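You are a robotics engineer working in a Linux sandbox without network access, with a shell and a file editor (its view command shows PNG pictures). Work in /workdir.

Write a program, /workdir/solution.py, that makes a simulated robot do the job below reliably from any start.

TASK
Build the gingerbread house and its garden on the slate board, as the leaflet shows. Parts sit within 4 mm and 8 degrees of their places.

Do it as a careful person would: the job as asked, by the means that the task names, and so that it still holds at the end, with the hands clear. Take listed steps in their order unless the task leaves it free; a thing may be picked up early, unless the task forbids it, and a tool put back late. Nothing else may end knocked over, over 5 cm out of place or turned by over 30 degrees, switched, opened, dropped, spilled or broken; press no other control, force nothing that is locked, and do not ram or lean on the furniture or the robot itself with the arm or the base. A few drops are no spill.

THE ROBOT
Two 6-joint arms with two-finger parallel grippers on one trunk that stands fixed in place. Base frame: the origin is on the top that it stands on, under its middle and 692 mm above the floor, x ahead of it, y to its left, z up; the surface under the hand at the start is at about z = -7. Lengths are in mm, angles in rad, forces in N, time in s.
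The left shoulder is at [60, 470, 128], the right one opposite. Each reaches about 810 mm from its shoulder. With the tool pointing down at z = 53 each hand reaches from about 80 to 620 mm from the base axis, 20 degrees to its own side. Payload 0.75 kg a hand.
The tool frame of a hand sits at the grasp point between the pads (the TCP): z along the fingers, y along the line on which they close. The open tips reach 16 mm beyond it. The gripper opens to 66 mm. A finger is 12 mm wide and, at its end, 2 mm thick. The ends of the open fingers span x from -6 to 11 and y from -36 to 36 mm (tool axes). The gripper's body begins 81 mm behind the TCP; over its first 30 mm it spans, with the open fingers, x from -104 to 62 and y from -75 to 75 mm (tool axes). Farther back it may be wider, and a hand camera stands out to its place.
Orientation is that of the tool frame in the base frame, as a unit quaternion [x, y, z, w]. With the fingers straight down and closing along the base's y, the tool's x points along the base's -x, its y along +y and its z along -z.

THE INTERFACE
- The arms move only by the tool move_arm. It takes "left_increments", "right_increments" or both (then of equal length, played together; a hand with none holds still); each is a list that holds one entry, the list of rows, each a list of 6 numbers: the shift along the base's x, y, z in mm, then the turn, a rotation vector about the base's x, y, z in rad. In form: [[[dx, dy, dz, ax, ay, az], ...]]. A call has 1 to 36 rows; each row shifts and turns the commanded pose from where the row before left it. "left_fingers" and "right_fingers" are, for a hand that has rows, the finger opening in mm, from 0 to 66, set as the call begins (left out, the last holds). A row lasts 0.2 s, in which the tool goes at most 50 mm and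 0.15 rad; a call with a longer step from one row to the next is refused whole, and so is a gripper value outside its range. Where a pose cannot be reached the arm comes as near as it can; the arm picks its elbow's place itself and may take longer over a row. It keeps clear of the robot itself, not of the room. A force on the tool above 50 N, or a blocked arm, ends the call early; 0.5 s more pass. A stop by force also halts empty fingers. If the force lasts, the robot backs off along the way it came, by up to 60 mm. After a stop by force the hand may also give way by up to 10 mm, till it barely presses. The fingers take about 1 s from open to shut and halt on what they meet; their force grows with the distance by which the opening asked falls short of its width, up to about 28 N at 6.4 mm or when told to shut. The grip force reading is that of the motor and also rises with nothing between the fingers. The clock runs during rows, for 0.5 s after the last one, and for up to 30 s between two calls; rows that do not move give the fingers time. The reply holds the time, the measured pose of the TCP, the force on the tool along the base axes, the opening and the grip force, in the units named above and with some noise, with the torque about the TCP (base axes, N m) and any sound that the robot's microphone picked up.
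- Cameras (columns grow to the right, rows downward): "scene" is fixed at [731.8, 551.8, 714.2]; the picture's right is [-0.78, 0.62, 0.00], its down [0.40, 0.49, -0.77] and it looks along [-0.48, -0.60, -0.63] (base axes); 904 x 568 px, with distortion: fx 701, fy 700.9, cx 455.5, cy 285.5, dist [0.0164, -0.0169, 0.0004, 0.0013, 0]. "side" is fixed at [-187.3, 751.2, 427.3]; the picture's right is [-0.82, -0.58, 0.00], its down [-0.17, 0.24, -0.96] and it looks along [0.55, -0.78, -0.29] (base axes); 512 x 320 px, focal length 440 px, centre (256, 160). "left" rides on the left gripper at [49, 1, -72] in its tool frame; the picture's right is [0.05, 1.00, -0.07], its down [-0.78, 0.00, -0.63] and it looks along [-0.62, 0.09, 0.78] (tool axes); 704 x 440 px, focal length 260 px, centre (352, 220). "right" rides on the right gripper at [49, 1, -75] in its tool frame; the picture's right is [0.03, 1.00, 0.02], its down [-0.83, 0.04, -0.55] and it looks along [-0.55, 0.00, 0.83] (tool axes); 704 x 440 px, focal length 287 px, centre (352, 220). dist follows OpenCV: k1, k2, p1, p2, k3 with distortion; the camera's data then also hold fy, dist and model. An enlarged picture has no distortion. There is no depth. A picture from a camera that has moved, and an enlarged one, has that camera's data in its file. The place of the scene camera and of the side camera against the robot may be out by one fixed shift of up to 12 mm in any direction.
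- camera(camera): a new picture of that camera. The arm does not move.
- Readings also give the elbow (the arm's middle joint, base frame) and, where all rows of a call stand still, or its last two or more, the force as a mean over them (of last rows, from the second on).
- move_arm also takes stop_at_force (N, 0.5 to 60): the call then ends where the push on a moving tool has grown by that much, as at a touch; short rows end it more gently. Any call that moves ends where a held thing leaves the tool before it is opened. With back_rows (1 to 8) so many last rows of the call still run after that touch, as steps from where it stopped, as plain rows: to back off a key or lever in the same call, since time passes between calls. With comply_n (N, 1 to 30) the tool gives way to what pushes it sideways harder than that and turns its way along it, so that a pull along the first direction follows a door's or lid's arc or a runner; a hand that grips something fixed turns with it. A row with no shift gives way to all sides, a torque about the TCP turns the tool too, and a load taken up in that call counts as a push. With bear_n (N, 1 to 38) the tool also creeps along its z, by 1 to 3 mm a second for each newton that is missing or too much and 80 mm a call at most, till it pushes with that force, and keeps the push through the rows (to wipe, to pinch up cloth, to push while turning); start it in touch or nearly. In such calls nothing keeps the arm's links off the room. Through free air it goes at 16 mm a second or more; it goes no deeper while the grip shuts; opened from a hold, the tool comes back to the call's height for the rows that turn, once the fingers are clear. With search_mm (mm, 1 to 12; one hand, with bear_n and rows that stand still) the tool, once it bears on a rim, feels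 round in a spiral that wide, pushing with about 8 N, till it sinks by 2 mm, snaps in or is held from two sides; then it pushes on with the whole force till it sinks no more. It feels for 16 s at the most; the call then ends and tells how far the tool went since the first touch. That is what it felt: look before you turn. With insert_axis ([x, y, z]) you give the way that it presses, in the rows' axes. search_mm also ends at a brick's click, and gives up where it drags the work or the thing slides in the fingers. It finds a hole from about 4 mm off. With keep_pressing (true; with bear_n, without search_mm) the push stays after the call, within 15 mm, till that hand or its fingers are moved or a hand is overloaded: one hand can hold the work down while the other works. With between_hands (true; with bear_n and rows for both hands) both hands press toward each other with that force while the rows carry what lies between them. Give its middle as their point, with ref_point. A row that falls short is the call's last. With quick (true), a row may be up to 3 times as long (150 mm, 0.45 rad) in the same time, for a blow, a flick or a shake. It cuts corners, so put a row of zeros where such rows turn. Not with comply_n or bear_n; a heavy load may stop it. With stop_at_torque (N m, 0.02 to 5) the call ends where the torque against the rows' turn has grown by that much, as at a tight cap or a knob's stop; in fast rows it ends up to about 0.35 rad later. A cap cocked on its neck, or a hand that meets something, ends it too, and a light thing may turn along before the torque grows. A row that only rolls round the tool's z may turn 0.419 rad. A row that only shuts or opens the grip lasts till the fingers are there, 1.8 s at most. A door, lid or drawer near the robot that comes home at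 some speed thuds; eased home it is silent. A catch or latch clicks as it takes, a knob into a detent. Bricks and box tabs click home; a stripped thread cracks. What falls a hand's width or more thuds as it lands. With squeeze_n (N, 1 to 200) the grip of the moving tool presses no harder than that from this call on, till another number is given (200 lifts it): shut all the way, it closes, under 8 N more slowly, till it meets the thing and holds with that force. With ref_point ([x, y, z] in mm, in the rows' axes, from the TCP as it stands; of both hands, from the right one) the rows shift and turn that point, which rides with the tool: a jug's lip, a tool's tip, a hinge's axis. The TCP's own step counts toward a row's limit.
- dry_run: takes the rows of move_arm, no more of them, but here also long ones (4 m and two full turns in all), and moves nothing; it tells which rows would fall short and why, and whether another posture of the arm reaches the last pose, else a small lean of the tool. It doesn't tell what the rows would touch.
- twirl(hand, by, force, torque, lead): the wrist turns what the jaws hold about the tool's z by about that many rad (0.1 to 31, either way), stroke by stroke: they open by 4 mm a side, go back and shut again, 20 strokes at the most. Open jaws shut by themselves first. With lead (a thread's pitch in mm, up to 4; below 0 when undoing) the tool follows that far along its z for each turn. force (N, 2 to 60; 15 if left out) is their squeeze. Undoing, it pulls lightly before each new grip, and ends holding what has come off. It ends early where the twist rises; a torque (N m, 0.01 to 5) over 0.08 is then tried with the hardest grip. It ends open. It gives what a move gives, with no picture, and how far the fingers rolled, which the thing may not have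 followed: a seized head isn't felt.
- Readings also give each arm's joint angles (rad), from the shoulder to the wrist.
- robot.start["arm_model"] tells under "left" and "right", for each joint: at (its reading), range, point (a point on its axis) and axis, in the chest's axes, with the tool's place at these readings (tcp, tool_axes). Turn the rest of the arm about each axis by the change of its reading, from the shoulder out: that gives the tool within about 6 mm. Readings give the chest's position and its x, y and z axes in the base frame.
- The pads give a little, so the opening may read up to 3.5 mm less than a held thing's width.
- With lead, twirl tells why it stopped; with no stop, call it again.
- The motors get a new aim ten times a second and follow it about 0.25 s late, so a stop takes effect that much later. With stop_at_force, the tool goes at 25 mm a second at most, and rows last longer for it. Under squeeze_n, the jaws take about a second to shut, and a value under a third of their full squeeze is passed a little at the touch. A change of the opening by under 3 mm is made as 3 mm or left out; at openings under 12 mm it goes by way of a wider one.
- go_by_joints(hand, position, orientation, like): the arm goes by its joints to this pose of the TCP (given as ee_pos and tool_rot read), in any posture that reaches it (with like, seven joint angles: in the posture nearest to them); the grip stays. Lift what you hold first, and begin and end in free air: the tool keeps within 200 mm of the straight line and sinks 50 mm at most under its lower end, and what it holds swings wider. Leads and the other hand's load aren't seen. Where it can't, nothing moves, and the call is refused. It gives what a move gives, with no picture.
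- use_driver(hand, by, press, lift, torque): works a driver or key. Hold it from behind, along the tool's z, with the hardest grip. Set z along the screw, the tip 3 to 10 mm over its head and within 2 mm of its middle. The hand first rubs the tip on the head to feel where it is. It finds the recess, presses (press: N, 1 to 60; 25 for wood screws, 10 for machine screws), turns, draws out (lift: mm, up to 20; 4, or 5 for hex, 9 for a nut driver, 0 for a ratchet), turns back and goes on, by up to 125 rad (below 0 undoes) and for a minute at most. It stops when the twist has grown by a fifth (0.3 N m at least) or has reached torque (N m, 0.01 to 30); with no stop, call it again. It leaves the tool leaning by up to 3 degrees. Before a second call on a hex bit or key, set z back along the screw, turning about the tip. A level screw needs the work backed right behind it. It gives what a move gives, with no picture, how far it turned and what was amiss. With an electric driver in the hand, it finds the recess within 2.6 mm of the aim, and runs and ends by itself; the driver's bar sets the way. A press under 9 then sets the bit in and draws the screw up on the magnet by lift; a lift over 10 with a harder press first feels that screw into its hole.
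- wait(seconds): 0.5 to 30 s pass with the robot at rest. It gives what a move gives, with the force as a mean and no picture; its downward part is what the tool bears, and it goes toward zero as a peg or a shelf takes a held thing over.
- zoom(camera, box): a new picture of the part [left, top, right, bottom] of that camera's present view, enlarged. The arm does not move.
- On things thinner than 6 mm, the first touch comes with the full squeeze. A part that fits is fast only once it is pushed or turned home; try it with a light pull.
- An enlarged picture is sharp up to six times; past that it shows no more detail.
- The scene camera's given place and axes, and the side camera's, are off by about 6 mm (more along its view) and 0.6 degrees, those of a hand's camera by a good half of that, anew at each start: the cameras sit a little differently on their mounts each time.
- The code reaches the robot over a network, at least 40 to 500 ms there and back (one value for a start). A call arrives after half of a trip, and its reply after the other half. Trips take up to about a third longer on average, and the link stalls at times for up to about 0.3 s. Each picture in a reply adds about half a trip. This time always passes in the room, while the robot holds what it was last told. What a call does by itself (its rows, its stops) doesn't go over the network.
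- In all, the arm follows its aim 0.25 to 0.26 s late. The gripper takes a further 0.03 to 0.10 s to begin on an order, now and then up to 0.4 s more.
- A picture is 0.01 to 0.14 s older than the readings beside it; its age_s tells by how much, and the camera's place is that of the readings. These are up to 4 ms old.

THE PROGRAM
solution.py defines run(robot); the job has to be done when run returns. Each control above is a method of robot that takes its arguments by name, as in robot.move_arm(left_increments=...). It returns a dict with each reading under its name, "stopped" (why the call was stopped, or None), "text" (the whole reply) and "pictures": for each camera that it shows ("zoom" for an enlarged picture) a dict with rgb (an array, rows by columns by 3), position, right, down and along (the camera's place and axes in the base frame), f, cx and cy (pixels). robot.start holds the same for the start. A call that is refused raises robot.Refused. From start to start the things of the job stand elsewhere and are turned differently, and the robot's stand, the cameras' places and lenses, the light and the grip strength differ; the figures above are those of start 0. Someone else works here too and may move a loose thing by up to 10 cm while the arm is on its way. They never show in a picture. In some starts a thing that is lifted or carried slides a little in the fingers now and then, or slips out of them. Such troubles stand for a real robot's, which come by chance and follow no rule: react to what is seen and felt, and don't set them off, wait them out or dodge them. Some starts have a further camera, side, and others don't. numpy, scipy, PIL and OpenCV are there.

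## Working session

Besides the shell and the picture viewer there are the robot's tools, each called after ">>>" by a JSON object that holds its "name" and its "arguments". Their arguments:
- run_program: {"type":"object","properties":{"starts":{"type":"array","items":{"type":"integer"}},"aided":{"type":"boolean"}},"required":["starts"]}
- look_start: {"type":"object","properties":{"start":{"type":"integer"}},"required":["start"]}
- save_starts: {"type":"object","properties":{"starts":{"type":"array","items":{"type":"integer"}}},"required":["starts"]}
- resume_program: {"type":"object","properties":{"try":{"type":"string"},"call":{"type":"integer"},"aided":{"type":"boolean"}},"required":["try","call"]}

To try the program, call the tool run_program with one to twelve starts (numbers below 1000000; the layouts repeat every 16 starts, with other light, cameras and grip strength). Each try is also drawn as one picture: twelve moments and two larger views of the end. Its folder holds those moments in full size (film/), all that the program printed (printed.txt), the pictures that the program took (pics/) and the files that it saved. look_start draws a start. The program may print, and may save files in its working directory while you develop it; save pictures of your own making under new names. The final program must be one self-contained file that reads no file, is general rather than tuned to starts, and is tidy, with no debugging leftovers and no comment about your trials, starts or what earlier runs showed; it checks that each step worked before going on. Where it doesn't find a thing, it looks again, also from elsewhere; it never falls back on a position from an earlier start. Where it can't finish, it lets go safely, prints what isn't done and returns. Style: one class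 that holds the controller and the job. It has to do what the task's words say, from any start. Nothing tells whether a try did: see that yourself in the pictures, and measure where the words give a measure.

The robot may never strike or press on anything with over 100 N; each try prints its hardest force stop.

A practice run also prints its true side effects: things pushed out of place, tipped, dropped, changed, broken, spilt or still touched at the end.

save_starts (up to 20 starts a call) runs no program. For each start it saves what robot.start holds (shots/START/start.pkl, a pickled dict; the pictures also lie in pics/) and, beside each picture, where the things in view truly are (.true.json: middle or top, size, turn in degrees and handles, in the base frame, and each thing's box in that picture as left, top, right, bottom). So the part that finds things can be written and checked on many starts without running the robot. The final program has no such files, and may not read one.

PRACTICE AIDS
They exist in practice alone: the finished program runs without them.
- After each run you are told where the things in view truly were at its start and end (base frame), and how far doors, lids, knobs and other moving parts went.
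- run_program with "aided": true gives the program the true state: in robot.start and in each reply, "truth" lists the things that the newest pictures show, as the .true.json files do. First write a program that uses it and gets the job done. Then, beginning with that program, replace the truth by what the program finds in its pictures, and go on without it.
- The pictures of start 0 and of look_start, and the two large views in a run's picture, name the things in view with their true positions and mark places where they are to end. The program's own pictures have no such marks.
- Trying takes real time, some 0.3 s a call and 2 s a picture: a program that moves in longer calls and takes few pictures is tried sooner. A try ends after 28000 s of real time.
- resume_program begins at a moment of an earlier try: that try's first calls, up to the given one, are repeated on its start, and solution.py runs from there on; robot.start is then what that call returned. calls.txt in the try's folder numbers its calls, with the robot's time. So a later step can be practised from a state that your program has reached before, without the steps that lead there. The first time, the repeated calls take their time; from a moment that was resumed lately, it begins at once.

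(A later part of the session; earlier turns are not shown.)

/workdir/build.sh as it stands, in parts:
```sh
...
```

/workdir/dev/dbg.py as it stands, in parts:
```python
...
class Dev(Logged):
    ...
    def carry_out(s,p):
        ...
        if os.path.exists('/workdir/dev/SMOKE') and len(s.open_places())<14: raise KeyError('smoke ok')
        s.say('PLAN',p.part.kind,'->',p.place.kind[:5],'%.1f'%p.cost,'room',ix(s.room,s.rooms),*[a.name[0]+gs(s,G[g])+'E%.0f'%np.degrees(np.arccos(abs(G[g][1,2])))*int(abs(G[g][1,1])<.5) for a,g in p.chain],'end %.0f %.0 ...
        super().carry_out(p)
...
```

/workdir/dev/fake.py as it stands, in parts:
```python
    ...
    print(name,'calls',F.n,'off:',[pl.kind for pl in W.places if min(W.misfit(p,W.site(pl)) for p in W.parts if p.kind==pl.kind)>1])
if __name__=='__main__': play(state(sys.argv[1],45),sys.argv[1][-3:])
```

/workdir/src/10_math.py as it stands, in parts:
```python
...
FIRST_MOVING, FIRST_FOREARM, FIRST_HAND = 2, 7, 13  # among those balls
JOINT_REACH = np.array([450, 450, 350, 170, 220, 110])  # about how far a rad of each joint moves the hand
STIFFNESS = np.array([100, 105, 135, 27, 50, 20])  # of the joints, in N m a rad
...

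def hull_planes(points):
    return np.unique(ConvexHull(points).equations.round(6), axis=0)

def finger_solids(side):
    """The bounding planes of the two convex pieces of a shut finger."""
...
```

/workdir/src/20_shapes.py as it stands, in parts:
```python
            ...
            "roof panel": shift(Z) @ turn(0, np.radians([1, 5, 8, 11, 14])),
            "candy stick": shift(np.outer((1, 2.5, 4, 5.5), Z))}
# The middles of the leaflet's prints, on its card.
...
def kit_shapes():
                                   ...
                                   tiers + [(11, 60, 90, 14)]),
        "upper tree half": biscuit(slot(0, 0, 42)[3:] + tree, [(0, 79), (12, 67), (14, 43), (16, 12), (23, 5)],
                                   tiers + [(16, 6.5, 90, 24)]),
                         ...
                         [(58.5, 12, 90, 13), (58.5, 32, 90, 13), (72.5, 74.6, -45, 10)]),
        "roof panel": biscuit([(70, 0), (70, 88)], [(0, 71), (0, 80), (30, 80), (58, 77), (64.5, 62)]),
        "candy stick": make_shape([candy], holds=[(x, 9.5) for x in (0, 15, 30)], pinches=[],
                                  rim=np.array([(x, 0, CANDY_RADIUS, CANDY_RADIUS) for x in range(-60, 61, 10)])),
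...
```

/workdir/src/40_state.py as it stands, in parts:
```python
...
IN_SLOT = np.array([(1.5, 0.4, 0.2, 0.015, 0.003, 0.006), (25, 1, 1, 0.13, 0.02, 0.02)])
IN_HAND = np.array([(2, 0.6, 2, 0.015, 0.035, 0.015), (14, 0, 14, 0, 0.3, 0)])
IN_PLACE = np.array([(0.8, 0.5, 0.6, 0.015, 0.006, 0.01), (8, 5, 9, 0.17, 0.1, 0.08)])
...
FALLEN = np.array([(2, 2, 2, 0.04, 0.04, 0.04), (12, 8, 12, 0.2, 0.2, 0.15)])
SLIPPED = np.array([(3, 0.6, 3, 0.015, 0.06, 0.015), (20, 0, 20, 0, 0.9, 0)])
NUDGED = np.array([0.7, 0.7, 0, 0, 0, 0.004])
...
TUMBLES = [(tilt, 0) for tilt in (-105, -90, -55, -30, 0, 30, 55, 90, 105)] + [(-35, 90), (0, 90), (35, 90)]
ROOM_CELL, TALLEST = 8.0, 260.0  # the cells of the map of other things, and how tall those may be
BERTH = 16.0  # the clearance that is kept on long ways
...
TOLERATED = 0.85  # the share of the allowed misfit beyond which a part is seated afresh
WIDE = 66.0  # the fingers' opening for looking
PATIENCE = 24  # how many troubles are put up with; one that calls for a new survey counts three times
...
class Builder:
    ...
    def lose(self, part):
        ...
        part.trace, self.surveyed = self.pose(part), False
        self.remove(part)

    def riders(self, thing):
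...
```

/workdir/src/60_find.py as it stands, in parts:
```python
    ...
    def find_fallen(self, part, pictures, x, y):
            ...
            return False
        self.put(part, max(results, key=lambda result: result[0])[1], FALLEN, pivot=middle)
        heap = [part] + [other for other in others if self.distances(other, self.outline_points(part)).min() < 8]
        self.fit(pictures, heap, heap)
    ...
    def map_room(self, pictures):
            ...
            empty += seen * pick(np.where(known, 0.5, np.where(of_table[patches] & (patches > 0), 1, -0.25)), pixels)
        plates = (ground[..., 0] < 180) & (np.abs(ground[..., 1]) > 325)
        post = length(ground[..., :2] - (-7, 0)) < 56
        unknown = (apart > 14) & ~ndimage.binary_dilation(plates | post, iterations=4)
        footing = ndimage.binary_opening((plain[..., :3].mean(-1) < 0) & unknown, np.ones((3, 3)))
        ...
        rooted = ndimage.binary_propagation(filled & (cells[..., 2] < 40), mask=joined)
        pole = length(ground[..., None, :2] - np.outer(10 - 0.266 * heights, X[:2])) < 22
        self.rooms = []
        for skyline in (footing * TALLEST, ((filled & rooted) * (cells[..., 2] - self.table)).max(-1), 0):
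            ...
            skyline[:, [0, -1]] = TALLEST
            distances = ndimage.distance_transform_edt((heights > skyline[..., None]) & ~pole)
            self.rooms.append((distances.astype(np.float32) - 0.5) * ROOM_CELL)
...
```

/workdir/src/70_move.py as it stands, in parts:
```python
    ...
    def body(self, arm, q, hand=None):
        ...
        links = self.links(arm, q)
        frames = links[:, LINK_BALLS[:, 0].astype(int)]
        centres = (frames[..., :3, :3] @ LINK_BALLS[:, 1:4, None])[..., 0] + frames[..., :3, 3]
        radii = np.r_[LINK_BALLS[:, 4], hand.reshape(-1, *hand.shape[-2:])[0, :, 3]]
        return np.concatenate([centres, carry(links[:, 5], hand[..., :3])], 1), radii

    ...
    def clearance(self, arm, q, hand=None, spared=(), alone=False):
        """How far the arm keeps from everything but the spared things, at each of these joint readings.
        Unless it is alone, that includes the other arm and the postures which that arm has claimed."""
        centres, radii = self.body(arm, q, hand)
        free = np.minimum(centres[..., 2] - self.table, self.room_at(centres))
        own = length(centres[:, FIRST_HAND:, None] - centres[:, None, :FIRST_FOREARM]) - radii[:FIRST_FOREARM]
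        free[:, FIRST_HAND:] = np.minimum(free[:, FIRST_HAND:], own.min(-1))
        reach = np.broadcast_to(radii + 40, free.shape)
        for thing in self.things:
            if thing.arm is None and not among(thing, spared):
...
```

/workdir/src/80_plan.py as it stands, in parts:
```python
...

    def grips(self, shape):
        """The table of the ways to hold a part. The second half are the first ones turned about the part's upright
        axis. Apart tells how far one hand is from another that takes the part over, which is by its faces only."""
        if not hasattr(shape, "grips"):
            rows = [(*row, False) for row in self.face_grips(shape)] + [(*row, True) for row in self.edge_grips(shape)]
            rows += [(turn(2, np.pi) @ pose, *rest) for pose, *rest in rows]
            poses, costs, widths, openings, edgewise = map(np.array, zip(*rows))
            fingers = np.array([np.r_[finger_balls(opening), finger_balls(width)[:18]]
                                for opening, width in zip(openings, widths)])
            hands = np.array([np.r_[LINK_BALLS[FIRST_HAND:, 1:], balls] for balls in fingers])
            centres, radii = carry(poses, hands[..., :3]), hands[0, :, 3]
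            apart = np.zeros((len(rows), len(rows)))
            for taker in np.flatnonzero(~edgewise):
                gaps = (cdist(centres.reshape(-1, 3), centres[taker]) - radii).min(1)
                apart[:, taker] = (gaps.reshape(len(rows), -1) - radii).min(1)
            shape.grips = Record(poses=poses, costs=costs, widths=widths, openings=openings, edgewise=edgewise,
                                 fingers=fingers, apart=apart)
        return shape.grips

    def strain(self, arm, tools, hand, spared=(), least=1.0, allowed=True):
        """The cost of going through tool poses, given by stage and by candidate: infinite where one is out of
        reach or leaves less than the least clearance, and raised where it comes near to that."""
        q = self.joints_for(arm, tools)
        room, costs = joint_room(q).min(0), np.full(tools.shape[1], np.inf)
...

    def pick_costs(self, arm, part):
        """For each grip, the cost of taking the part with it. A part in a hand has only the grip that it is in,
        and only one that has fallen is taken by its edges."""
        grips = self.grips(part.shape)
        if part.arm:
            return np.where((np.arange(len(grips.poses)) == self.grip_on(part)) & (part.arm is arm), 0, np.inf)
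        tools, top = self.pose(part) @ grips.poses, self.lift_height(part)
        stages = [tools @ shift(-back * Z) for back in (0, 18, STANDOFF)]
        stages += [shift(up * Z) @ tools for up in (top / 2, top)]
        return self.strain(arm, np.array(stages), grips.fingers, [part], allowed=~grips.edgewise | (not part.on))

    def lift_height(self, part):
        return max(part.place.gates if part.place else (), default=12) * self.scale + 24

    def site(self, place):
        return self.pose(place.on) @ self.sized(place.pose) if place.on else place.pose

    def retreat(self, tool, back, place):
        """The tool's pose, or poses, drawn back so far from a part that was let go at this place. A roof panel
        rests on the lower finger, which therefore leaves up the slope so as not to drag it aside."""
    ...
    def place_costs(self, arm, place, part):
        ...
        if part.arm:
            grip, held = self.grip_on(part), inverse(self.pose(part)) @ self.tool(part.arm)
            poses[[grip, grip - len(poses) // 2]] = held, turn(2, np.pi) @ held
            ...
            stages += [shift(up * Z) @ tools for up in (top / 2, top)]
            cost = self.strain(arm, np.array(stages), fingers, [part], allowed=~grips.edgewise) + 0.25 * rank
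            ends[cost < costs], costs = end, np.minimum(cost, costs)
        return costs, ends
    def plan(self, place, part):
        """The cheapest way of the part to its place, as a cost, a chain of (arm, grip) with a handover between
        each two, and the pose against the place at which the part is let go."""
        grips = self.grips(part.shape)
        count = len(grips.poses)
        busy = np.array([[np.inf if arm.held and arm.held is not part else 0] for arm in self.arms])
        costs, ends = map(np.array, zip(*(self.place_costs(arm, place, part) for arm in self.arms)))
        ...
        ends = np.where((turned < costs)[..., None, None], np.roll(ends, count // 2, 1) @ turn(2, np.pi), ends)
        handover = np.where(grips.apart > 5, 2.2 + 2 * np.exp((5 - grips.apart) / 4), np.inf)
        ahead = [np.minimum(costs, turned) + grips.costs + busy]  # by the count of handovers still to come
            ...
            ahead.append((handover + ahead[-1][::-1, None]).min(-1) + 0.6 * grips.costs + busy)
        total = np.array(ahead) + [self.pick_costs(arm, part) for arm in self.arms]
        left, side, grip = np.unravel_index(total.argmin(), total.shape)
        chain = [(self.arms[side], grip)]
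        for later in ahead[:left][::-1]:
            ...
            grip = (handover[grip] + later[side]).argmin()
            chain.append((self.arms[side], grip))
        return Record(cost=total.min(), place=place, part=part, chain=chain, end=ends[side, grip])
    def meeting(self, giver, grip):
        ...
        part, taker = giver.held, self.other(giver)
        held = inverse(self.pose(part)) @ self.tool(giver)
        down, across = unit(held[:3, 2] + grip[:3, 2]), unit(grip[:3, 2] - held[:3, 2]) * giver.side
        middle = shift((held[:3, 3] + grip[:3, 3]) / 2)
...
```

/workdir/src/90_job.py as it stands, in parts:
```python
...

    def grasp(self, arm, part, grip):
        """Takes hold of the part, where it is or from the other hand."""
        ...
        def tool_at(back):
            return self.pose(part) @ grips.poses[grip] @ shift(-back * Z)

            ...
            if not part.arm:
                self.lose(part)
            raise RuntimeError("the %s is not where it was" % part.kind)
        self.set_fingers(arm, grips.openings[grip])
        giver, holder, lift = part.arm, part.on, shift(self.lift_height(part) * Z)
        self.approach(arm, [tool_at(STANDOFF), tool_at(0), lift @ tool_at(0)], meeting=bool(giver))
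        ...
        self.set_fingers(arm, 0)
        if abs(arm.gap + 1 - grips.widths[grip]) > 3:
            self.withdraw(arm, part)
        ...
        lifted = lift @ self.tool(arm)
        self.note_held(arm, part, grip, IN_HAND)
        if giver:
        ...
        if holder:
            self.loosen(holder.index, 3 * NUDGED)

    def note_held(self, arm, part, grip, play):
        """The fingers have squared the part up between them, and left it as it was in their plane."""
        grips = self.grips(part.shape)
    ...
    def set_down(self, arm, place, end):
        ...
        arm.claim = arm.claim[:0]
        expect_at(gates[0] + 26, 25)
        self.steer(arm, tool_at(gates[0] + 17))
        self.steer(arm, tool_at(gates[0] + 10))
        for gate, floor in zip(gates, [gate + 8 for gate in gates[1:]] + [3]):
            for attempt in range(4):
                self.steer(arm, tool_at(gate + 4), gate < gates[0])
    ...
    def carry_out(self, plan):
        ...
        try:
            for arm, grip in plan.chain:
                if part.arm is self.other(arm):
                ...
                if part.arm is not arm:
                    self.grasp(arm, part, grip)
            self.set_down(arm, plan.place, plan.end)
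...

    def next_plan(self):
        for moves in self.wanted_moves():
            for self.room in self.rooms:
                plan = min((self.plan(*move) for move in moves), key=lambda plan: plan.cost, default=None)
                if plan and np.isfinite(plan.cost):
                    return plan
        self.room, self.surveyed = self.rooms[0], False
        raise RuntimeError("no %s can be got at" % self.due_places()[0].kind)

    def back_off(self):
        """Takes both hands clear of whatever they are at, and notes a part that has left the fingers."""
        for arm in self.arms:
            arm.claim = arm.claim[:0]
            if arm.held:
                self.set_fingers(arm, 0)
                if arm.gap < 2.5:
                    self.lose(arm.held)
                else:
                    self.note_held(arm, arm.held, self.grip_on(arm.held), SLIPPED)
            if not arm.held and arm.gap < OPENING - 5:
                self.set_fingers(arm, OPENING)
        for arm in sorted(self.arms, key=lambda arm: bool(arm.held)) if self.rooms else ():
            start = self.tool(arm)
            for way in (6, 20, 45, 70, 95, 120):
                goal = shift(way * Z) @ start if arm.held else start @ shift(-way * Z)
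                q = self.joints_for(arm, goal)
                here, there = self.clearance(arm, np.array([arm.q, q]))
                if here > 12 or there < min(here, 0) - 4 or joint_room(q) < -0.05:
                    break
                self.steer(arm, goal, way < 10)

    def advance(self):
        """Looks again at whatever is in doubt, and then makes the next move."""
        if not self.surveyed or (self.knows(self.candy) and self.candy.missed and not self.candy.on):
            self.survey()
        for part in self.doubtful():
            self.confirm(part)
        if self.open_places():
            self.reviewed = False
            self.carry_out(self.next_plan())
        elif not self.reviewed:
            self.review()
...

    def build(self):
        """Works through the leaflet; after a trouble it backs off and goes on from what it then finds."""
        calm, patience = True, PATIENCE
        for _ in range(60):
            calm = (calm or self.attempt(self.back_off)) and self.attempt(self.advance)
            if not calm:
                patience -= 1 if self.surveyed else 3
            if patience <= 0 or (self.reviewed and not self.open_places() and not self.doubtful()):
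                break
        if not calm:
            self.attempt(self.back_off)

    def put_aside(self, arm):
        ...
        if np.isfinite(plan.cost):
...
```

```bash
cd /workdir && rm -rf dev/src_033 && cp -r src dev/src_033 && cat tmp/ed.py && cat > tmp/e40.py <<'EOF'
from ed import *
# --- robot model
sub('10_math.py','''JOINT_REACH =''','''MAST_FOOT, MAST_AXIS, MAST_RADIUS = np.array([10, 0, -7]), unit(np.array([-0.266, 0, 1])), 22  # between the arms
JOINT_REACH =''')
sub('10_math.py','''def hull_planes(points):''','''def ball_centres(links):
    """Where the balls that fill an arm are, for a stack of its links' poses."""
    frames = links[:, LINK_BALLS[:, 0].astype(int)]
    return (frames[..., :3, :3] @ LINK_BALLS[:, 1:4, None])[..., 0] + frames[..., :3, 3]


def mast_distance(points):
    return length(np.cross(points - MAST_FOOT, MAST_AXIS)) - MAST_RADIUS


def hull_planes(points):''')
sub('70_move.py','''        frames = links[:, LINK_BALLS[:, 0].astype(int)]
        centres = (frames[..., :3, :3] @ LINK_BALLS[:, 1:4, None])[..., 0] + frames[..., :3, 3]
''','')
sub('70_move.py','np.concatenate([centres, carry(links[:, 5], hand[..., :3])], 1), radii','np.concatenate([ball_centres(links), carry(links[:, 5], hand[..., :3])], 1), radii')
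sub('70_move.py','''        Unless it is alone, that includes the other arm and the postures which that arm has claimed."""
        centres, radii = self.body(arm, q, hand)
        free = np.minimum(centres[..., 2] - self.table, self.room_at(centres))
''','''        Unless it is alone, that includes the other arm and the postures which that arm has claimed.
        The robot guards its mast by the readings, so the arm has to be clear of that as read, too."""
        centres, radii = self.body(arm, q, hand)
        free = np.minimum(centres[..., 2] - self.table, self.room_at(centres))
        guarded = mast_distance(ball_centres(arm.shoulder @ link_frames(q))) - 8
        free[:, :len(LINK_BALLS)] = np.minimum(free[:, :len(LINK_BALLS)], guarded)
''')
sub('60_find.py','(ground[..., 0] < 180) & (np.abs(ground[..., 1]) > 325)','(ground[..., 0] < 175) & (np.abs(ground[..., 1]) > 355)')
sub('60_find.py','plates | post, iterations=4)','plates | post, iterations=5)')
sub('60_find.py','''        pole = length(ground[..., None, :2] - np.outer(10 - 0.266 * heights, X[:2])) < 22
''','''        mast = mast_distance(ground[:, :, None] + np.outer(heights, Z)) < 0
''')
sub('60_find.py','& ~pole)','& ~mast)')
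sub('60_find.py','''        self.put(part, max(results, key=lambda result: result[0])[1], FALLEN, pivot=middle)
''','''        _, pose = max(results, key=lambda result: result[0])
        if part.kind == "roof panel" and pose[2, 2] < 0:  # it looks the same either way up
            pose = pose @ shift(middle) @ turn(1, np.pi) @ shift(-middle)
        self.put(part, pose, FALLEN, pivot=middle)
''')
# --- shapes and constants
sub('20_shapes.py','(12, 67), (14, 43), (16, 12)','(12, 67), (16, 42), (16, 12)')
sub('20_shapes.py','(58, 77), (64.5, 62)])','(58, 77), (64.5, 62), (60, 44)])')
sub('20_shapes.py','for x in (0, 15, 30)]','for x in (0, 15, 30, 50)]')
sub('20_shapes.py','''(1, 2.5, 4, 5.5), Z))}''','''(1, 2.5, 4, 5.5), Z)),
            "table": shift(np.outer((0, 3, 7, 12), Z))}''')
sub('40_state.py','(2, 0.6, 2, 0.015, 0.035, 0.015)','(2, 0.6, 2, 0.005, 0.035, 0.005)')
sub('40_state.py','(3, 0.6, 3, 0.015, 0.06, 0.015)','(3, 0.6, 3, 0.008, 0.06, 0.008)')
sub('40_state.py','''ROOM_CELL, TALLEST''','''SLANTS = np.radians([0, -25, 25, -40, 40])  # of the tool against the faces of a part that lies flat
SCOOP_OPENING, SCOOP_LIFT = 18.0, 120.0  # how much wider the fingers open, and higher they lift, for a rad of slant
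ROOM_CELL, TALLEST''')
# --- planning
method('80_plan.py','grips','''    def grips(self, shape):
        """The table of the ways to hold a part. The second half are the first ones turned about its upright axis."""
        if not hasattr(shape, "grips"):
            rows = [(*row, False) for row in self.face_grips(shape)] + [(*row, True) for row in self.edge_grips(shape)]
            rows += [(turn(2, np.pi) @ pose, *rest) for pose, *rest in rows]
            poses, costs, widths, openings, edgewise = map(np.array, zip(*rows))
            fingers = np.array([np.r_[finger_balls(opening), finger_balls(width)[:18]]
                                for opening, width in zip(openings, widths)])
            hands = np.array([np.r_[LINK_BALLS[FIRST_HAND:, 1:], balls] for balls in fingers])
            shape.grips = Record(poses=poses, costs=costs, widths=widths, openings=openings, edgewise=edgewise,
                                 fingers=fingers, balls=hands[..., :3], radii=hands[0, :, 3])
            shape.grips.apart = self.hands_apart(shape.grips, carry(poses, shape.grips.balls))
        return shape.grips

    def hands_apart(self, grips, givers):
        """How far hands, given by their balls' centres in a part's frame, are from one that takes the part over
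        with each of its grips. It is taken over by its faces only."""
        apart, takers = np.zeros((len(givers), len(grips.poses))), carry(grips.poses, grips.balls)
        for grip in np.flatnonzero(~grips.edgewise):
            gaps = (cdist(givers.reshape(-1, 3), takers[grip]) - grips.radii).min(1)
            apart[:, grip] = (gaps.reshape(len(givers), -1) - grips.radii).min(1)
        return apart
''')
method('80_plan.py','grip_on','''    def hold_on(self, part):
        """The pose, in a held part's frame, of the tool that holds it; and the grip that comes nearest to that."""
        held = inverse(self.pose(part)) @ self.tool(part.arm)
        return held, length(step_between(self.grips(part.shape).poses, held) * (1, 1, 1, 60, 60, 60)).argmin()
''')
method('80_plan.py','pick_costs','''    def pick_costs(self, arm, part):
        """For each slant and each grip, the cost of taking the part so. A part in a hand has only the grip that
        it is in; only one that lies loose is taken by its edges, or scooped up at a slant where an edge juts out."""
        grips = self.grips(part.shape)
        costs = np.full((len(SLANTS), len(grips.poses)), np.inf)
        if part.arm is arm:
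            costs[0, self.hold_on(part)[1]] = 0
        for row, slant in enumerate(() if part.arm else SLANTS[:1] if part.on or part is self.candy else SLANTS):
            tools, top = self.pose(part) @ grips.poses @ slanted(slant), self.lift_height(part, slant)
            stages = [tools @ shift(-back * Z) for back in (0, 18, STANDOFF)]
            stages = np.array(stages + [shift(up * Z) @ tools for up in (top / 2, top)])
            if slant:
                fingers = finger_balls(OPENING + SCOOP_OPENING * abs(slant))
                allowed = ~grips.edgewise & (tools[:, 2, 2] < -0.3)
                costs[row] = self.strain(arm, stages, fingers, allowed=allowed) + 4 + abs(slant)
            else:
                costs[row] = self.strain(arm, stages, grips.fingers, [part], allowed=~grips.edgewise | (not part.on))
        return costs
''')
method('80_plan.py','lift_height','''    def lift_height(self, part, slant):
        return max(part.place.gates if part.place else (), default=12) * self.scale + 24 + SCOOP_LIFT * abs(slant)

    def least_room(self, place):
        """The clearance that the fingers need at a place: more where two parts interlock, with some play."""
        return 3.0 if len(place.gates) > 1 else 1.0
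''')
sub('10_math.py','''def finger_solids(side):''','''def slanted(slant):
    """The tool's turn about the width of its pads."""
    return shift(PAD) @ turn(0, slant) @ shift(-PAD)


def finger_solids(side):''')
sub('80_plan.py','grip, held = self.grip_on(part), inverse(self.pose(part)) @ self.tool(part.arm)','held, grip = self.hold_on(part)')
sub('80_plan.py','''            cost = self.strain(arm, np.array(stages), fingers, [part], allowed=~grips.edgewise) + 0.25 * rank
''','''            cost = self.strain(arm, np.array(stages), fingers, [part], self.least_room(place), ~grips.edgewise)
            cost += 0.25 * rank
''')
sub('80_plan.py','''        count = len(grips.poses)
''','''        count, apart = len(grips.poses), grips.apart.copy()
        if part.arm:
            held, grip = self.hold_on(part)
            apart[grip] = self.hands_apart(grips, carry(held, grips.balls[[grip]]))
''')
sub('80_plan.py','np.where(grips.apart > 5, 2.2 + 2 * np.exp((5 - grips.apart) / 4), np.inf)','np.where(apart > 5, 2.2 + 2 * np.exp((5 - apart) / 4), np.inf)')
sub('80_plan.py','''        total = np.array(ahead) + [self.pick_costs(arm, part) for arm in self.arms]
''','''        picks = np.array([self.pick_costs(arm, part) for arm in self.arms])
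        total = np.array(ahead) + picks.min(1)
''')
sub('80_plan.py','chain = [(self.arms[side], grip)]','chain = [(self.arms[side], grip, SLANTS[picks[side, :, grip].argmin()])]')
sub('80_plan.py','chain.append((self.arms[side], grip))','chain.append((self.arms[side], grip, 0))')
sub('80_plan.py','''as a cost, a chain of (arm, grip) with a handover between
        each two, and''','''as a cost, a chain of (arm, grip, slant) with a handover
        between each two, and''')
sub('80_plan.py','''        held = inverse(self.pose(part)) @ self.tool(giver)
''','''        held, _ = self.hold_on(part)
''')
# --- job
sub('90_job.py','def grasp(self, arm, part, grip):','def grasp(self, arm, part, grip, slant):')
sub('90_job.py','grips.poses[grip] @ shift(-back * Z)','grips.poses[grip] @ slanted(slant) @ shift(-back * Z)')
sub('90_job.py','self.set_fingers(arm, grips.openings[grip])','self.set_fingers(arm, grips.openings[grip] + SCOOP_OPENING * abs(slant))')
sub('90_job.py','self.lift_height(part) * Z','self.lift_height(part, slant) * Z')
sub('90_job.py','if abs(arm.gap + 1 - grips.widths[grip]) > 3:','if not -4 < arm.gap - grips.widths[grip] < 2 + 1.5 * SCOOP_OPENING * abs(slant):')
sub('90_job.py','self.note_held(arm, part, grip, IN_HAND)','self.note_held(arm, part, grip, SLIPPED if slant else IN_HAND)')
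sub('90_job.py','''            self.loosen(holder.index, 3 * NUDGED)
''','''            self.loosen(holder.index, 3 * NUDGED)
        if arm.gap < EMPTY:
            raise RuntimeError("the %s did not come along" % part.kind)
''')
sub('90_job.py','if arm.gap < 2.5:','if arm.gap < EMPTY:')
sub('40_state.py',"WIDE = 66.0  # the fingers' opening for looking","WIDE, EMPTY = 66.0, 2.5  # the fingers' opening for looking, and the one under which they hold nothing")
sub('90_job.py','self.grip_on(arm.held), SLIPPED','self.hold_on(arm.held)[1], SLIPPED')
sub('90_job.py','for arm, grip in plan.chain:','for arm, grip, slant in plan.chain:')
sub('90_job.py','self.grasp(arm, part, grip)','self.grasp(arm, part, grip, slant)')
sub('90_job.py','''        expect_at(gates[0] + 26, 25)
''','''        expect_at(gates[0] + 26, 25)
        room = self.clearance(arm, self.joints_for(arm, tool_at(0)[None]), finger_balls(arm.gap), alone=True)
        if room < self.least_room(place) - 1:
            raise RuntimeError("the %s sits so in the fingers that they have no room at its place" % part.kind)
''')
method('90_job.py','next_plan','''    def next_plan(self):
        for moves in self.wanted_moves():
            for self.room in self.rooms:
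                plan = min((self.plan(*move) for move in moves), key=lambda plan: plan.cost, default=None)
                if plan and np.isfinite(plan.cost):
                    return plan
        return None

    def way_out(self, part):
        """The shift along what a flat part lies on, after which it can best be taken and doesn't tip; or None."""
        start, ring, best = self.pose(part), carry(turn(2, np.arange(12) * np.pi / 6), X), (np.inf, None)
        for way in np.concatenate([ring * reach for reach in (25, 40, 60, 90)]):
            self.put(part, shift(way) @ start, FALLEN, pivot=part.pivot)
            if self.gap_around(part, shift(way + 3 * Z) @ start) > 0 and any(
                    self.distances(base, self.middle(part) + 18 * ring).max() < 6 for base in self.racks + [self.board]):
                cost = min(self.pick_costs(arm, part).min() for arm in self.arms) + length(way) / 100
                best = min(best, (cost, way), key=lambda entry: entry[0])
        self.put(part, start, FALLEN, pivot=part.pivot)
        return best[1]

    def draw_out(self, part):
        """Sets the shut fingertips on a part that lies too flat to be taken, and draws it on till an edge juts out."""
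        way = self.way_out(part)
        if way is None:
            return
        heading, lean, roll = self.random.uniform((-np.pi, 0, -np.pi), (np.pi, 0.5, np.pi), (200, 3)).T
        tools = shift(self.middle(part)) @ turn(2, heading) @ turn(1, np.pi - lean) @ turn(2, roll) @ shift(-TIP)
        stages = shift([6 * Z, STANDOFF * Z, way + 6 * Z, way + STANDOFF * Z])[:, None] @ tools
        costs = np.array([self.strain(arm, stages, finger_balls(0)) + lean for arm in self.arms])
        side, choice = np.unravel_index(costs.argmin(), costs.shape)
        arm, tool = self.arms[side], tools[choice]
        if np.isfinite(costs.min()):
            self.approach(arm, stages[[1, 0, 2], choice])
            self.set_fingers(arm, 0)
            self.steer(arm, shift(10 * Z) @ tool)
            self.lower(arm, lambda level: shift(level * Z) @ tool, 10, 0)
            self.lose(part)
            for share in np.linspace(0, 1, int(length(way) / 10) + 2)[1:]:
                self.steer(arm, shift(share * way) @ tool, True)
            self.steer(arm, shift(STANDOFF * Z) @ self.tool(arm), True)

    def get_unstuck(self):
        """With no move in sight: puts down what is held or draws out what lies flat, and calls for a new survey."""
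        kinds, holding = [place.kind for place in self.due_places()], [arm for arm in self.arms if arm.held]
        loose = [part for part in self.parts[:-1] if self.knows(part) and part.kind in kinds and not part.on]
        self.room, self.surveyed = self.rooms[1], False
        if holding:
            self.let_go(holding[0])
        elif loose:
            self.draw_out(loose[0])
        raise RuntimeError("no %s could be got at" % kinds[0])
''')
sub('90_job.py','''            self.reviewed = False
            self.carry_out(self.next_plan())
''','''            plan, self.reviewed = self.next_plan(), False
            if plan:
                self.carry_out(plan)
            else:
                self.get_unstuck()
''')
sub('90_job.py','''        self.remove(part)
        self.withdraw(arm, part)''','''        self.lose(part)
        self.withdraw(arm, part)''')
method('90_job.py','build','''    def build(self):
        """Works through the leaflet. After a trouble it backs off, after several in a row it also takes the hands
        away, and it goes on from what it then finds."""
        streak, patience = 0, PATIENCE
        for _ in range(60):
            ready = not streak or self.attempt(self.back_off)
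            if ready and streak > 1:
                self.park()
            streak = 0 if ready and self.attempt(self.advance) else streak + 1
            if streak:
                patience -= 1 if self.surveyed else 3
            if patience <= 0 or (self.reviewed and not self.open_places() and not self.doubtful()):
                break
        if streak:
            self.attempt(self.back_off)
''')
method('90_job.py','park','''    def park(self):
        for arm in self.arms if self.rooms else ():
            home = self.joints_for(arm, shift((260, 330 * arm.side, 310)) @ turn(1, np.pi))
            self.attempt(self.travel, arm, home, *self.high_postures(arm, 6))
''')
sub('90_job.py','''        for arm in self.arms if self.rooms else ():
            self.attempt(self.park, arm)
''','''        self.park()
''')
EOF
cd tmp && python3 e40.py; cd .. && ./build.sh && awk 'length>120{print FILENAME": "FNR}' src/*.py; grep -n "grip_on" -r src dev/*.py tmp/f*.py tmp/c3b.py | grep -v "sol_\|src_"; grep -n "\.chain" dev/*.py tmp/f*.py tmp/c*.py | grep -v "dev/sol" | cut -c1-60; cat dev/probe_recover.py dev/solution_resume.py
```

```text
def sub(f,a,b):
    f='/workdir/'+f; s=open(f).read(); assert s.count(a)>=1,(f,a[:80]); open(f,'w').write(s.replace(a,b,1))
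def method(f,name,new):
    """replace (or delete) a whole def"""
    import re
    f='/workdir/'+f; s=open(f).read(); m=re.search(r'^( *)def '+name+r'\(',s,re.M); assert m,name
    ind=len(m.group(1)); e=re.compile(r'\n+ {0,%d}[^ \n]'%ind).search(s,m.end()); end=e.start() if e else len(s.rstrip('\n'))
    open(f,'w').write(s[:m.start()]+new.strip('\n')+s[end:] if new else s[:m.start()].rstrip('\n')+s[end:])
src/90_job.py:218:                    self.note_held(arm, arm.held, self.grip_on(arm.held), SLIPPED)
src/80_plan.py:56:    def grip_on(self, part):
src/80_plan.py:66:            return np.where((np.arange(len(grips.poses)) == self.grip_on(part)) & (part.arm is arm), 0, np.inf)
src/80_plan.py:91:            grip, held = self.grip_on(part), inverse(self.pose(part)) @ self.tool(part.arm)
dev/sol.py:1664:    def grip_on(self, part):
dev/sol.py:1674:            return np.where((np.arange(len(grips.poses)) == self.grip_on(part)) & (part.arm is arm), 0, np.inf)
dev/sol.py:1699:            grip, held = self.grip_on(part), inverse(self.pose(part)) @ self.tool(part.arm)
dev/sol.py:2204:                    self.note_held(arm, arm.held, self.grip_on(arm.held), SLIPPED)
dev/dbg.py:87:        s.say('PLAN',p.part.kind,'->',p.place.
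dev/planoff.py:10:        out.append('%s:%s %.1f'%(p.part.ki
dev/planoff.py:11:        for (a,g),(c,h) in zip(p.chain,p.c
dev/probe_drop.py:8:        plan=s.plan(place,part); arm,g=p
tmp/c3b.py:13:    print(k,r[-3:],part.kind[:5],res,'%d/%.2f'
tmp/c4.py:11:    print(k,'%-15s'%part.kind,'tilt %.0f z %.0f
import sys; sys.path.insert(0,'/workdir/dev')
from dbg import *
import dbg
rng=np.random.default_rng(int(os.getcwd().split('start')[-1].split('_')[-1]))
SPARED=('roof panel','candy stick'); ODDS=.35
def grasp(s,arm,part,g):
    fresh_=bool(part.on) and not getattr(part,'tried',0); Builder.grasp(s,arm,part,g); part.tried=1
    if fresh_ and part.kind not in SPARED and rng.random()<ODDS:
        sg=rng.choice((-1,1)); M=s.pose(part); s.say('DROP',part.kind)
        if rng.random()<.25:
            a=s.tool(arm); goals=[s.joints_for(arm,shift((p[:3,3]-a[:3,3])*(1,1,0))@a) for p in s.bare_spots(part)]
            goals=[q for q in goals if joint_room(q)>.03 and s.clearance(arm,q[None],alone=True)[0]>12][:4]
            if goals: s.travel(arm,*goals); M=s.pose(part)
        goal=M@twist((rng.uniform(-8,8),sg*rng.uniform(-9,9),8,sg*rng.uniform(.12,.25),rng.uniform(-.15,.15),rng.uniform(-.15,.15)))@inverse(M)@s.tool(arm)
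        if joint_room(s.joints_for(arm,goal))>0: s.steer(arm,goal)
        s.set_fingers(arm,30); s.steer(arm,s.tool(arm)@shift(-20*Z)); raise RuntimeError('let fall: '+part.kind)
def run(robot):
    import sol; sol.PATIENCE=99; Dev.grasp=grasp; dbg.run(robot,most=14)
import sys; sys.path.insert(0,'/workdir/dev')
import dbg
def run(robot): dbg.run(robot,cls=dbg.resumed)Traceback (most recent call last):
  File "/workdir/tmp/e40.py", line 3, in <module>
    sub('10_math.py','''JOINT_REACH =''','''MAST_FOOT, MAST_AXIS, MAST_RADIUS = np.array([10, 0, -7]), unit(np.array([-0.266, 0, 1])), 22  # between the arms
    ~~~^^^^^^^^^^^^^^^^^^^^^^^^^^^^^^^^^^^^^^^^^^^^^^^^^^^^^^^^^^^^^^^^^^^^^^^^^^^^^^^^^^^^^^^^^^^^^^^^^^^^^^^^^^^^^^^^^^^^^^^^^^^^^^^^^^^^^^^^^^^^^^^^^^^^^^
    JOINT_REACH =''')
    ^^^^^^^^^^^^^^^^^
  File "/workdir/tmp/ed.py", line 2, in sub
    f='/workdir/'+f; s=open(f).read(); assert s.count(a)>=1,(f,a[:80]); open(f,'w').write(s.replace(a,b,1))
                       ~~~~^^^
FileNotFoundError: [Errno 2] No such file or directory: '/workdir/10_math.py'
```

```bash
cd /workdir && sed -i "s#f='/workdir/'+f;#f='/workdir/'+('' if '/' in f else 'src/')+f;#" tmp/ed.py && cd tmp && python3 e40.py; cd .. && ./build.sh && awk 'length>120{print FILENAME": "FNR}' src/*.py
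python3 - <<'EOF'
import sys; sys.path.insert(0,'/workdir/tmp')
from ed import *
sub('dev/dbg.py',"for a,g in p.chain]","+'S%.0f'%np.degrees(sl)*int(sl!=0) for a,g,sl in p.chain]")
sub('tmp/c3b.py',"for a,g in p.chain[:1]","+'S%.0f'%np.degrees(sl)*int(sl!=0) for a,g,sl in p.chain[:1]")
EOF
cat > tmp/g9.py <<'EOF'
import sys; sys.path[:0]=['/workdir/dev']
from dbg import *
np.set_printoptions(precision=0,suppress=True,linewidth=200)
def show(b,p):
    if not p or not np.isfinite(p.cost): return 'none'
    G=b.grips(p.part.shape).poses
    return '%s>%s %.1f room %s '%(p.part.kind[:5],p.place.kind[:5],p.cost,ix(b.room,b.rooms))+' '.join(a.name[0]+gs(b,G[g])+'S%.0f'%np.degrees(sl)*int(sl!=0) for a,g,sl in p.chain)+' end %.0f'%p.end[2,3]
if __name__=='__main__':
  for run,n in (('033_start173',273),('033_start173',344),('033_start177',696)):
    b=fresh(state(run,n)); t=time.time(); print(run,n,show(b,b.next_plan()),'%.0fs'%(time.time()-t))
  b,P=resurvey('033_start181',700); fresh(b); b.survey(); print('181',show(b,b.next_plan()))
  L=[]
  for f in sorted(glob.glob('tmp/fallen*.gz')):
    b=pickle.load(gzip.open(f)); p=b.parts[b.extra]
    if p.kind=='roof panel': L.append((f,b,p))
  b=state('033_start175',698); L.append(('175',b,[p for p in b.parts if p.kind=='roof panel' and not p.on][0]))
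  for f,b,p in L:
    fresh(b); b.room=b.rooms[1]; t=time.time()
    best=lambda:min((b.plan(pl,p) for pl in b.places if pl.kind==p.kind),key=lambda p:p.cost)
    s=show(b,best()); t1=time.time(); way=b.way_out(p); t2=time.time()
    if way is not None: b.put(p,shift(way)@b.pose(p),FALLEN,pivot=p.pivot)
    print(f,s,'| way',way,show(b,best()),'%.0f %.0fs'%(t1-t,t2-t1),flush=True)
EOF
python3 tmp/g9.py
```

```text
src/90_job.py: 219
033_start173 273 upper>upper 2.3 room 0 r-16,42/-30 end 0 5s
033_start173 344 upper>upper 4.9 room 0 r-16,42/-30 l23,5/30 end 15 4s
033_start177 696 candy>candy 6.1 room 0 r15,10/-20 l50,10/60 end 6 1s
181 candy>candy 5.7 room 0 r50,10/0 end 6
tmp/fallen03.gz roof >roof  5.5 room 1 l0,80/10fS-25 end 1 | way None roof >roof  5.5 room 1 l0,80/10fS-25 end 1 2 0s
tmp/fallen06.gz none | way [13. 22.  0.] roof >roof  7.2 room 1 l64,62/50fS-40 end 1 2 7s
tmp/fallen12.gz none | way [ 13. -22.   0.] roof >roof  8.1 room 1 l-58,77/-50S40 end 1 2 2s
tmp/fallen15.gz none | way [-13. -22.   0.] roof >roof  7.2 room 1 l64,62/50S40 end 1 2 7s
tmp/fallen26.gz roof >roof  8.5 room 1 l-60,44/-90S40 end 1 | way [-22. -12.   0.] roof >roof  8.2 room 1 l-58,77/-80S40 end 1 2 4s
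tmp/fallen30.gz none | way [-13. -22.   0.] roof >roof  6.0 room 1 l0,80/30S-40 end 1 3 8s
175 none | way [ 0. 25.  0.] roof >roof  9.7 room 1 l-58,77/-90S40 end 1 2 4s
```

```bash
cd /workdir/tmp && cat > e41.py <<'EOF'
from ed import *
sub('80_plan.py','''            if slant:
                fingers = finger_balls(OPENING + SCOOP_OPENING * abs(slant))
                allowed = ~grips.edgewise & (tools[:, 2, 2] < -0.3)
                costs[row] = self.strain(arm, stages, fingers, allowed=allowed) + 4 + abs(slant)
            else:
                costs[row] = self.strain(arm, stages, grips.fingers, [part], allowed=~grips.edgewise | (not part.on))
''','''            allowed = ~grips.edgewise & (tools[:, 2, 2] < -0.3) if slant else ~grips.edgewise | (not part.on)
            costs[row] = self.strain(arm, stages, grips.fingers, [part], allowed=allowed)
            if slant:
                fingers = finger_balls(OPENING + SCOOP_OPENING * abs(slant))
                costs[row] += self.strain(arm, stages[:3], fingers, allowed=np.isfinite(costs[row])) + 3 + abs(slant)
''')
method('90_job.py','way_out','''    def way_out(self, part):
        """The shift along what a flat part lies on, after which it can best be taken and doesn't tip; or None."""
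        start, ring, best = self.pose(part), carry(turn(2, np.arange(12) * np.pi / 6), X), (np.inf, None)
        for way in np.concatenate([ring * reach for reach in (25, 40, 55, 75, 100)]):
            self.put(part, shift(way) @ start, FALLEN, pivot=part.pivot)
            drop = min(self.distances(base, self.middle(part) + 18 * ring).max() for base in self.racks + [self.board])
            if drop < THICK and self.gap_around(part, shift(way + 3 * Z) @ start) > 0:
                cost = min(self.pick_costs(arm, part).min() for arm in self.arms) + length(way) / 200
                best = min(best, (cost, way), key=lambda entry: entry[0])
        self.put(part, start, FALLEN, pivot=part.pivot)
        return best[1]
''')
sub('tmp/g9.py',"  for run,n in ((","  for run,n in 0*((")
sub('tmp/g9.py',"  b,P=resurvey","  #b,P=resurvey")
EOF
python3 e41.py; cd .. && ./build.sh && awk 'length>120{print FILENAME": "FNR}' src/*.py; python3 tmp/g9.py; cp dev/solution_resume.py solution.py
```

```text
tmp/fallen03.gz none | way None none 2 0s
tmp/fallen06.gz none | way [ 0. 40.  0.] roof >roof  6.0 room 1 l58,77/20fS-40 end 1 2 10s
tmp/fallen12.gz none | way [ -0. -40.   0.] roof >roof  7.0 room 1 l-58,77/-10S40 end 1 2 3s
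tmp/fallen15.gz none | way [ 20. -35.   0.] roof >roof  6.1 room 1 l58,77/20S40 end 1 2 9s
tmp/fallen26.gz none | way [ 22. -13.   0.] roof >roof  7.8 room 1 l-60,44/-90S40 end 1 2 5s
tmp/fallen30.gz none | way [-40.   0.   0.] roof >roof  5.3 room 1 l0,80/10fS40 end 1 3 10s
175 none | way [-48. -27.   0.] roof >roof  8.8 room 1 l-58,77/10fS-40 end 1 2 5s
```

```bash
cd /workdir && ls && cat solution.py && cat build.sh && wc -l src/*.py
```

```text
build.sh
dev
pics
runs
shots
solution.py
src
start0
tmp
import sys; sys.path.insert(0,'/workdir/dev')
import dbg
def run(robot): dbg.run(robot,cls=dbg.resumed)
#!/bin/sh
cat /workdir/src/*.py > /workdir/dev/sol.py
   227 src/10_math.py
   217 src/20_shapes.py
   155 src/30_image.py
   228 src/40_state.py
   206 src/50_see.py
   357 src/60_find.py
   241 src/70_move.py
   188 src/80_plan.py
   210 src/85_look.py
   353 src/90_job.py
  2382 total
```

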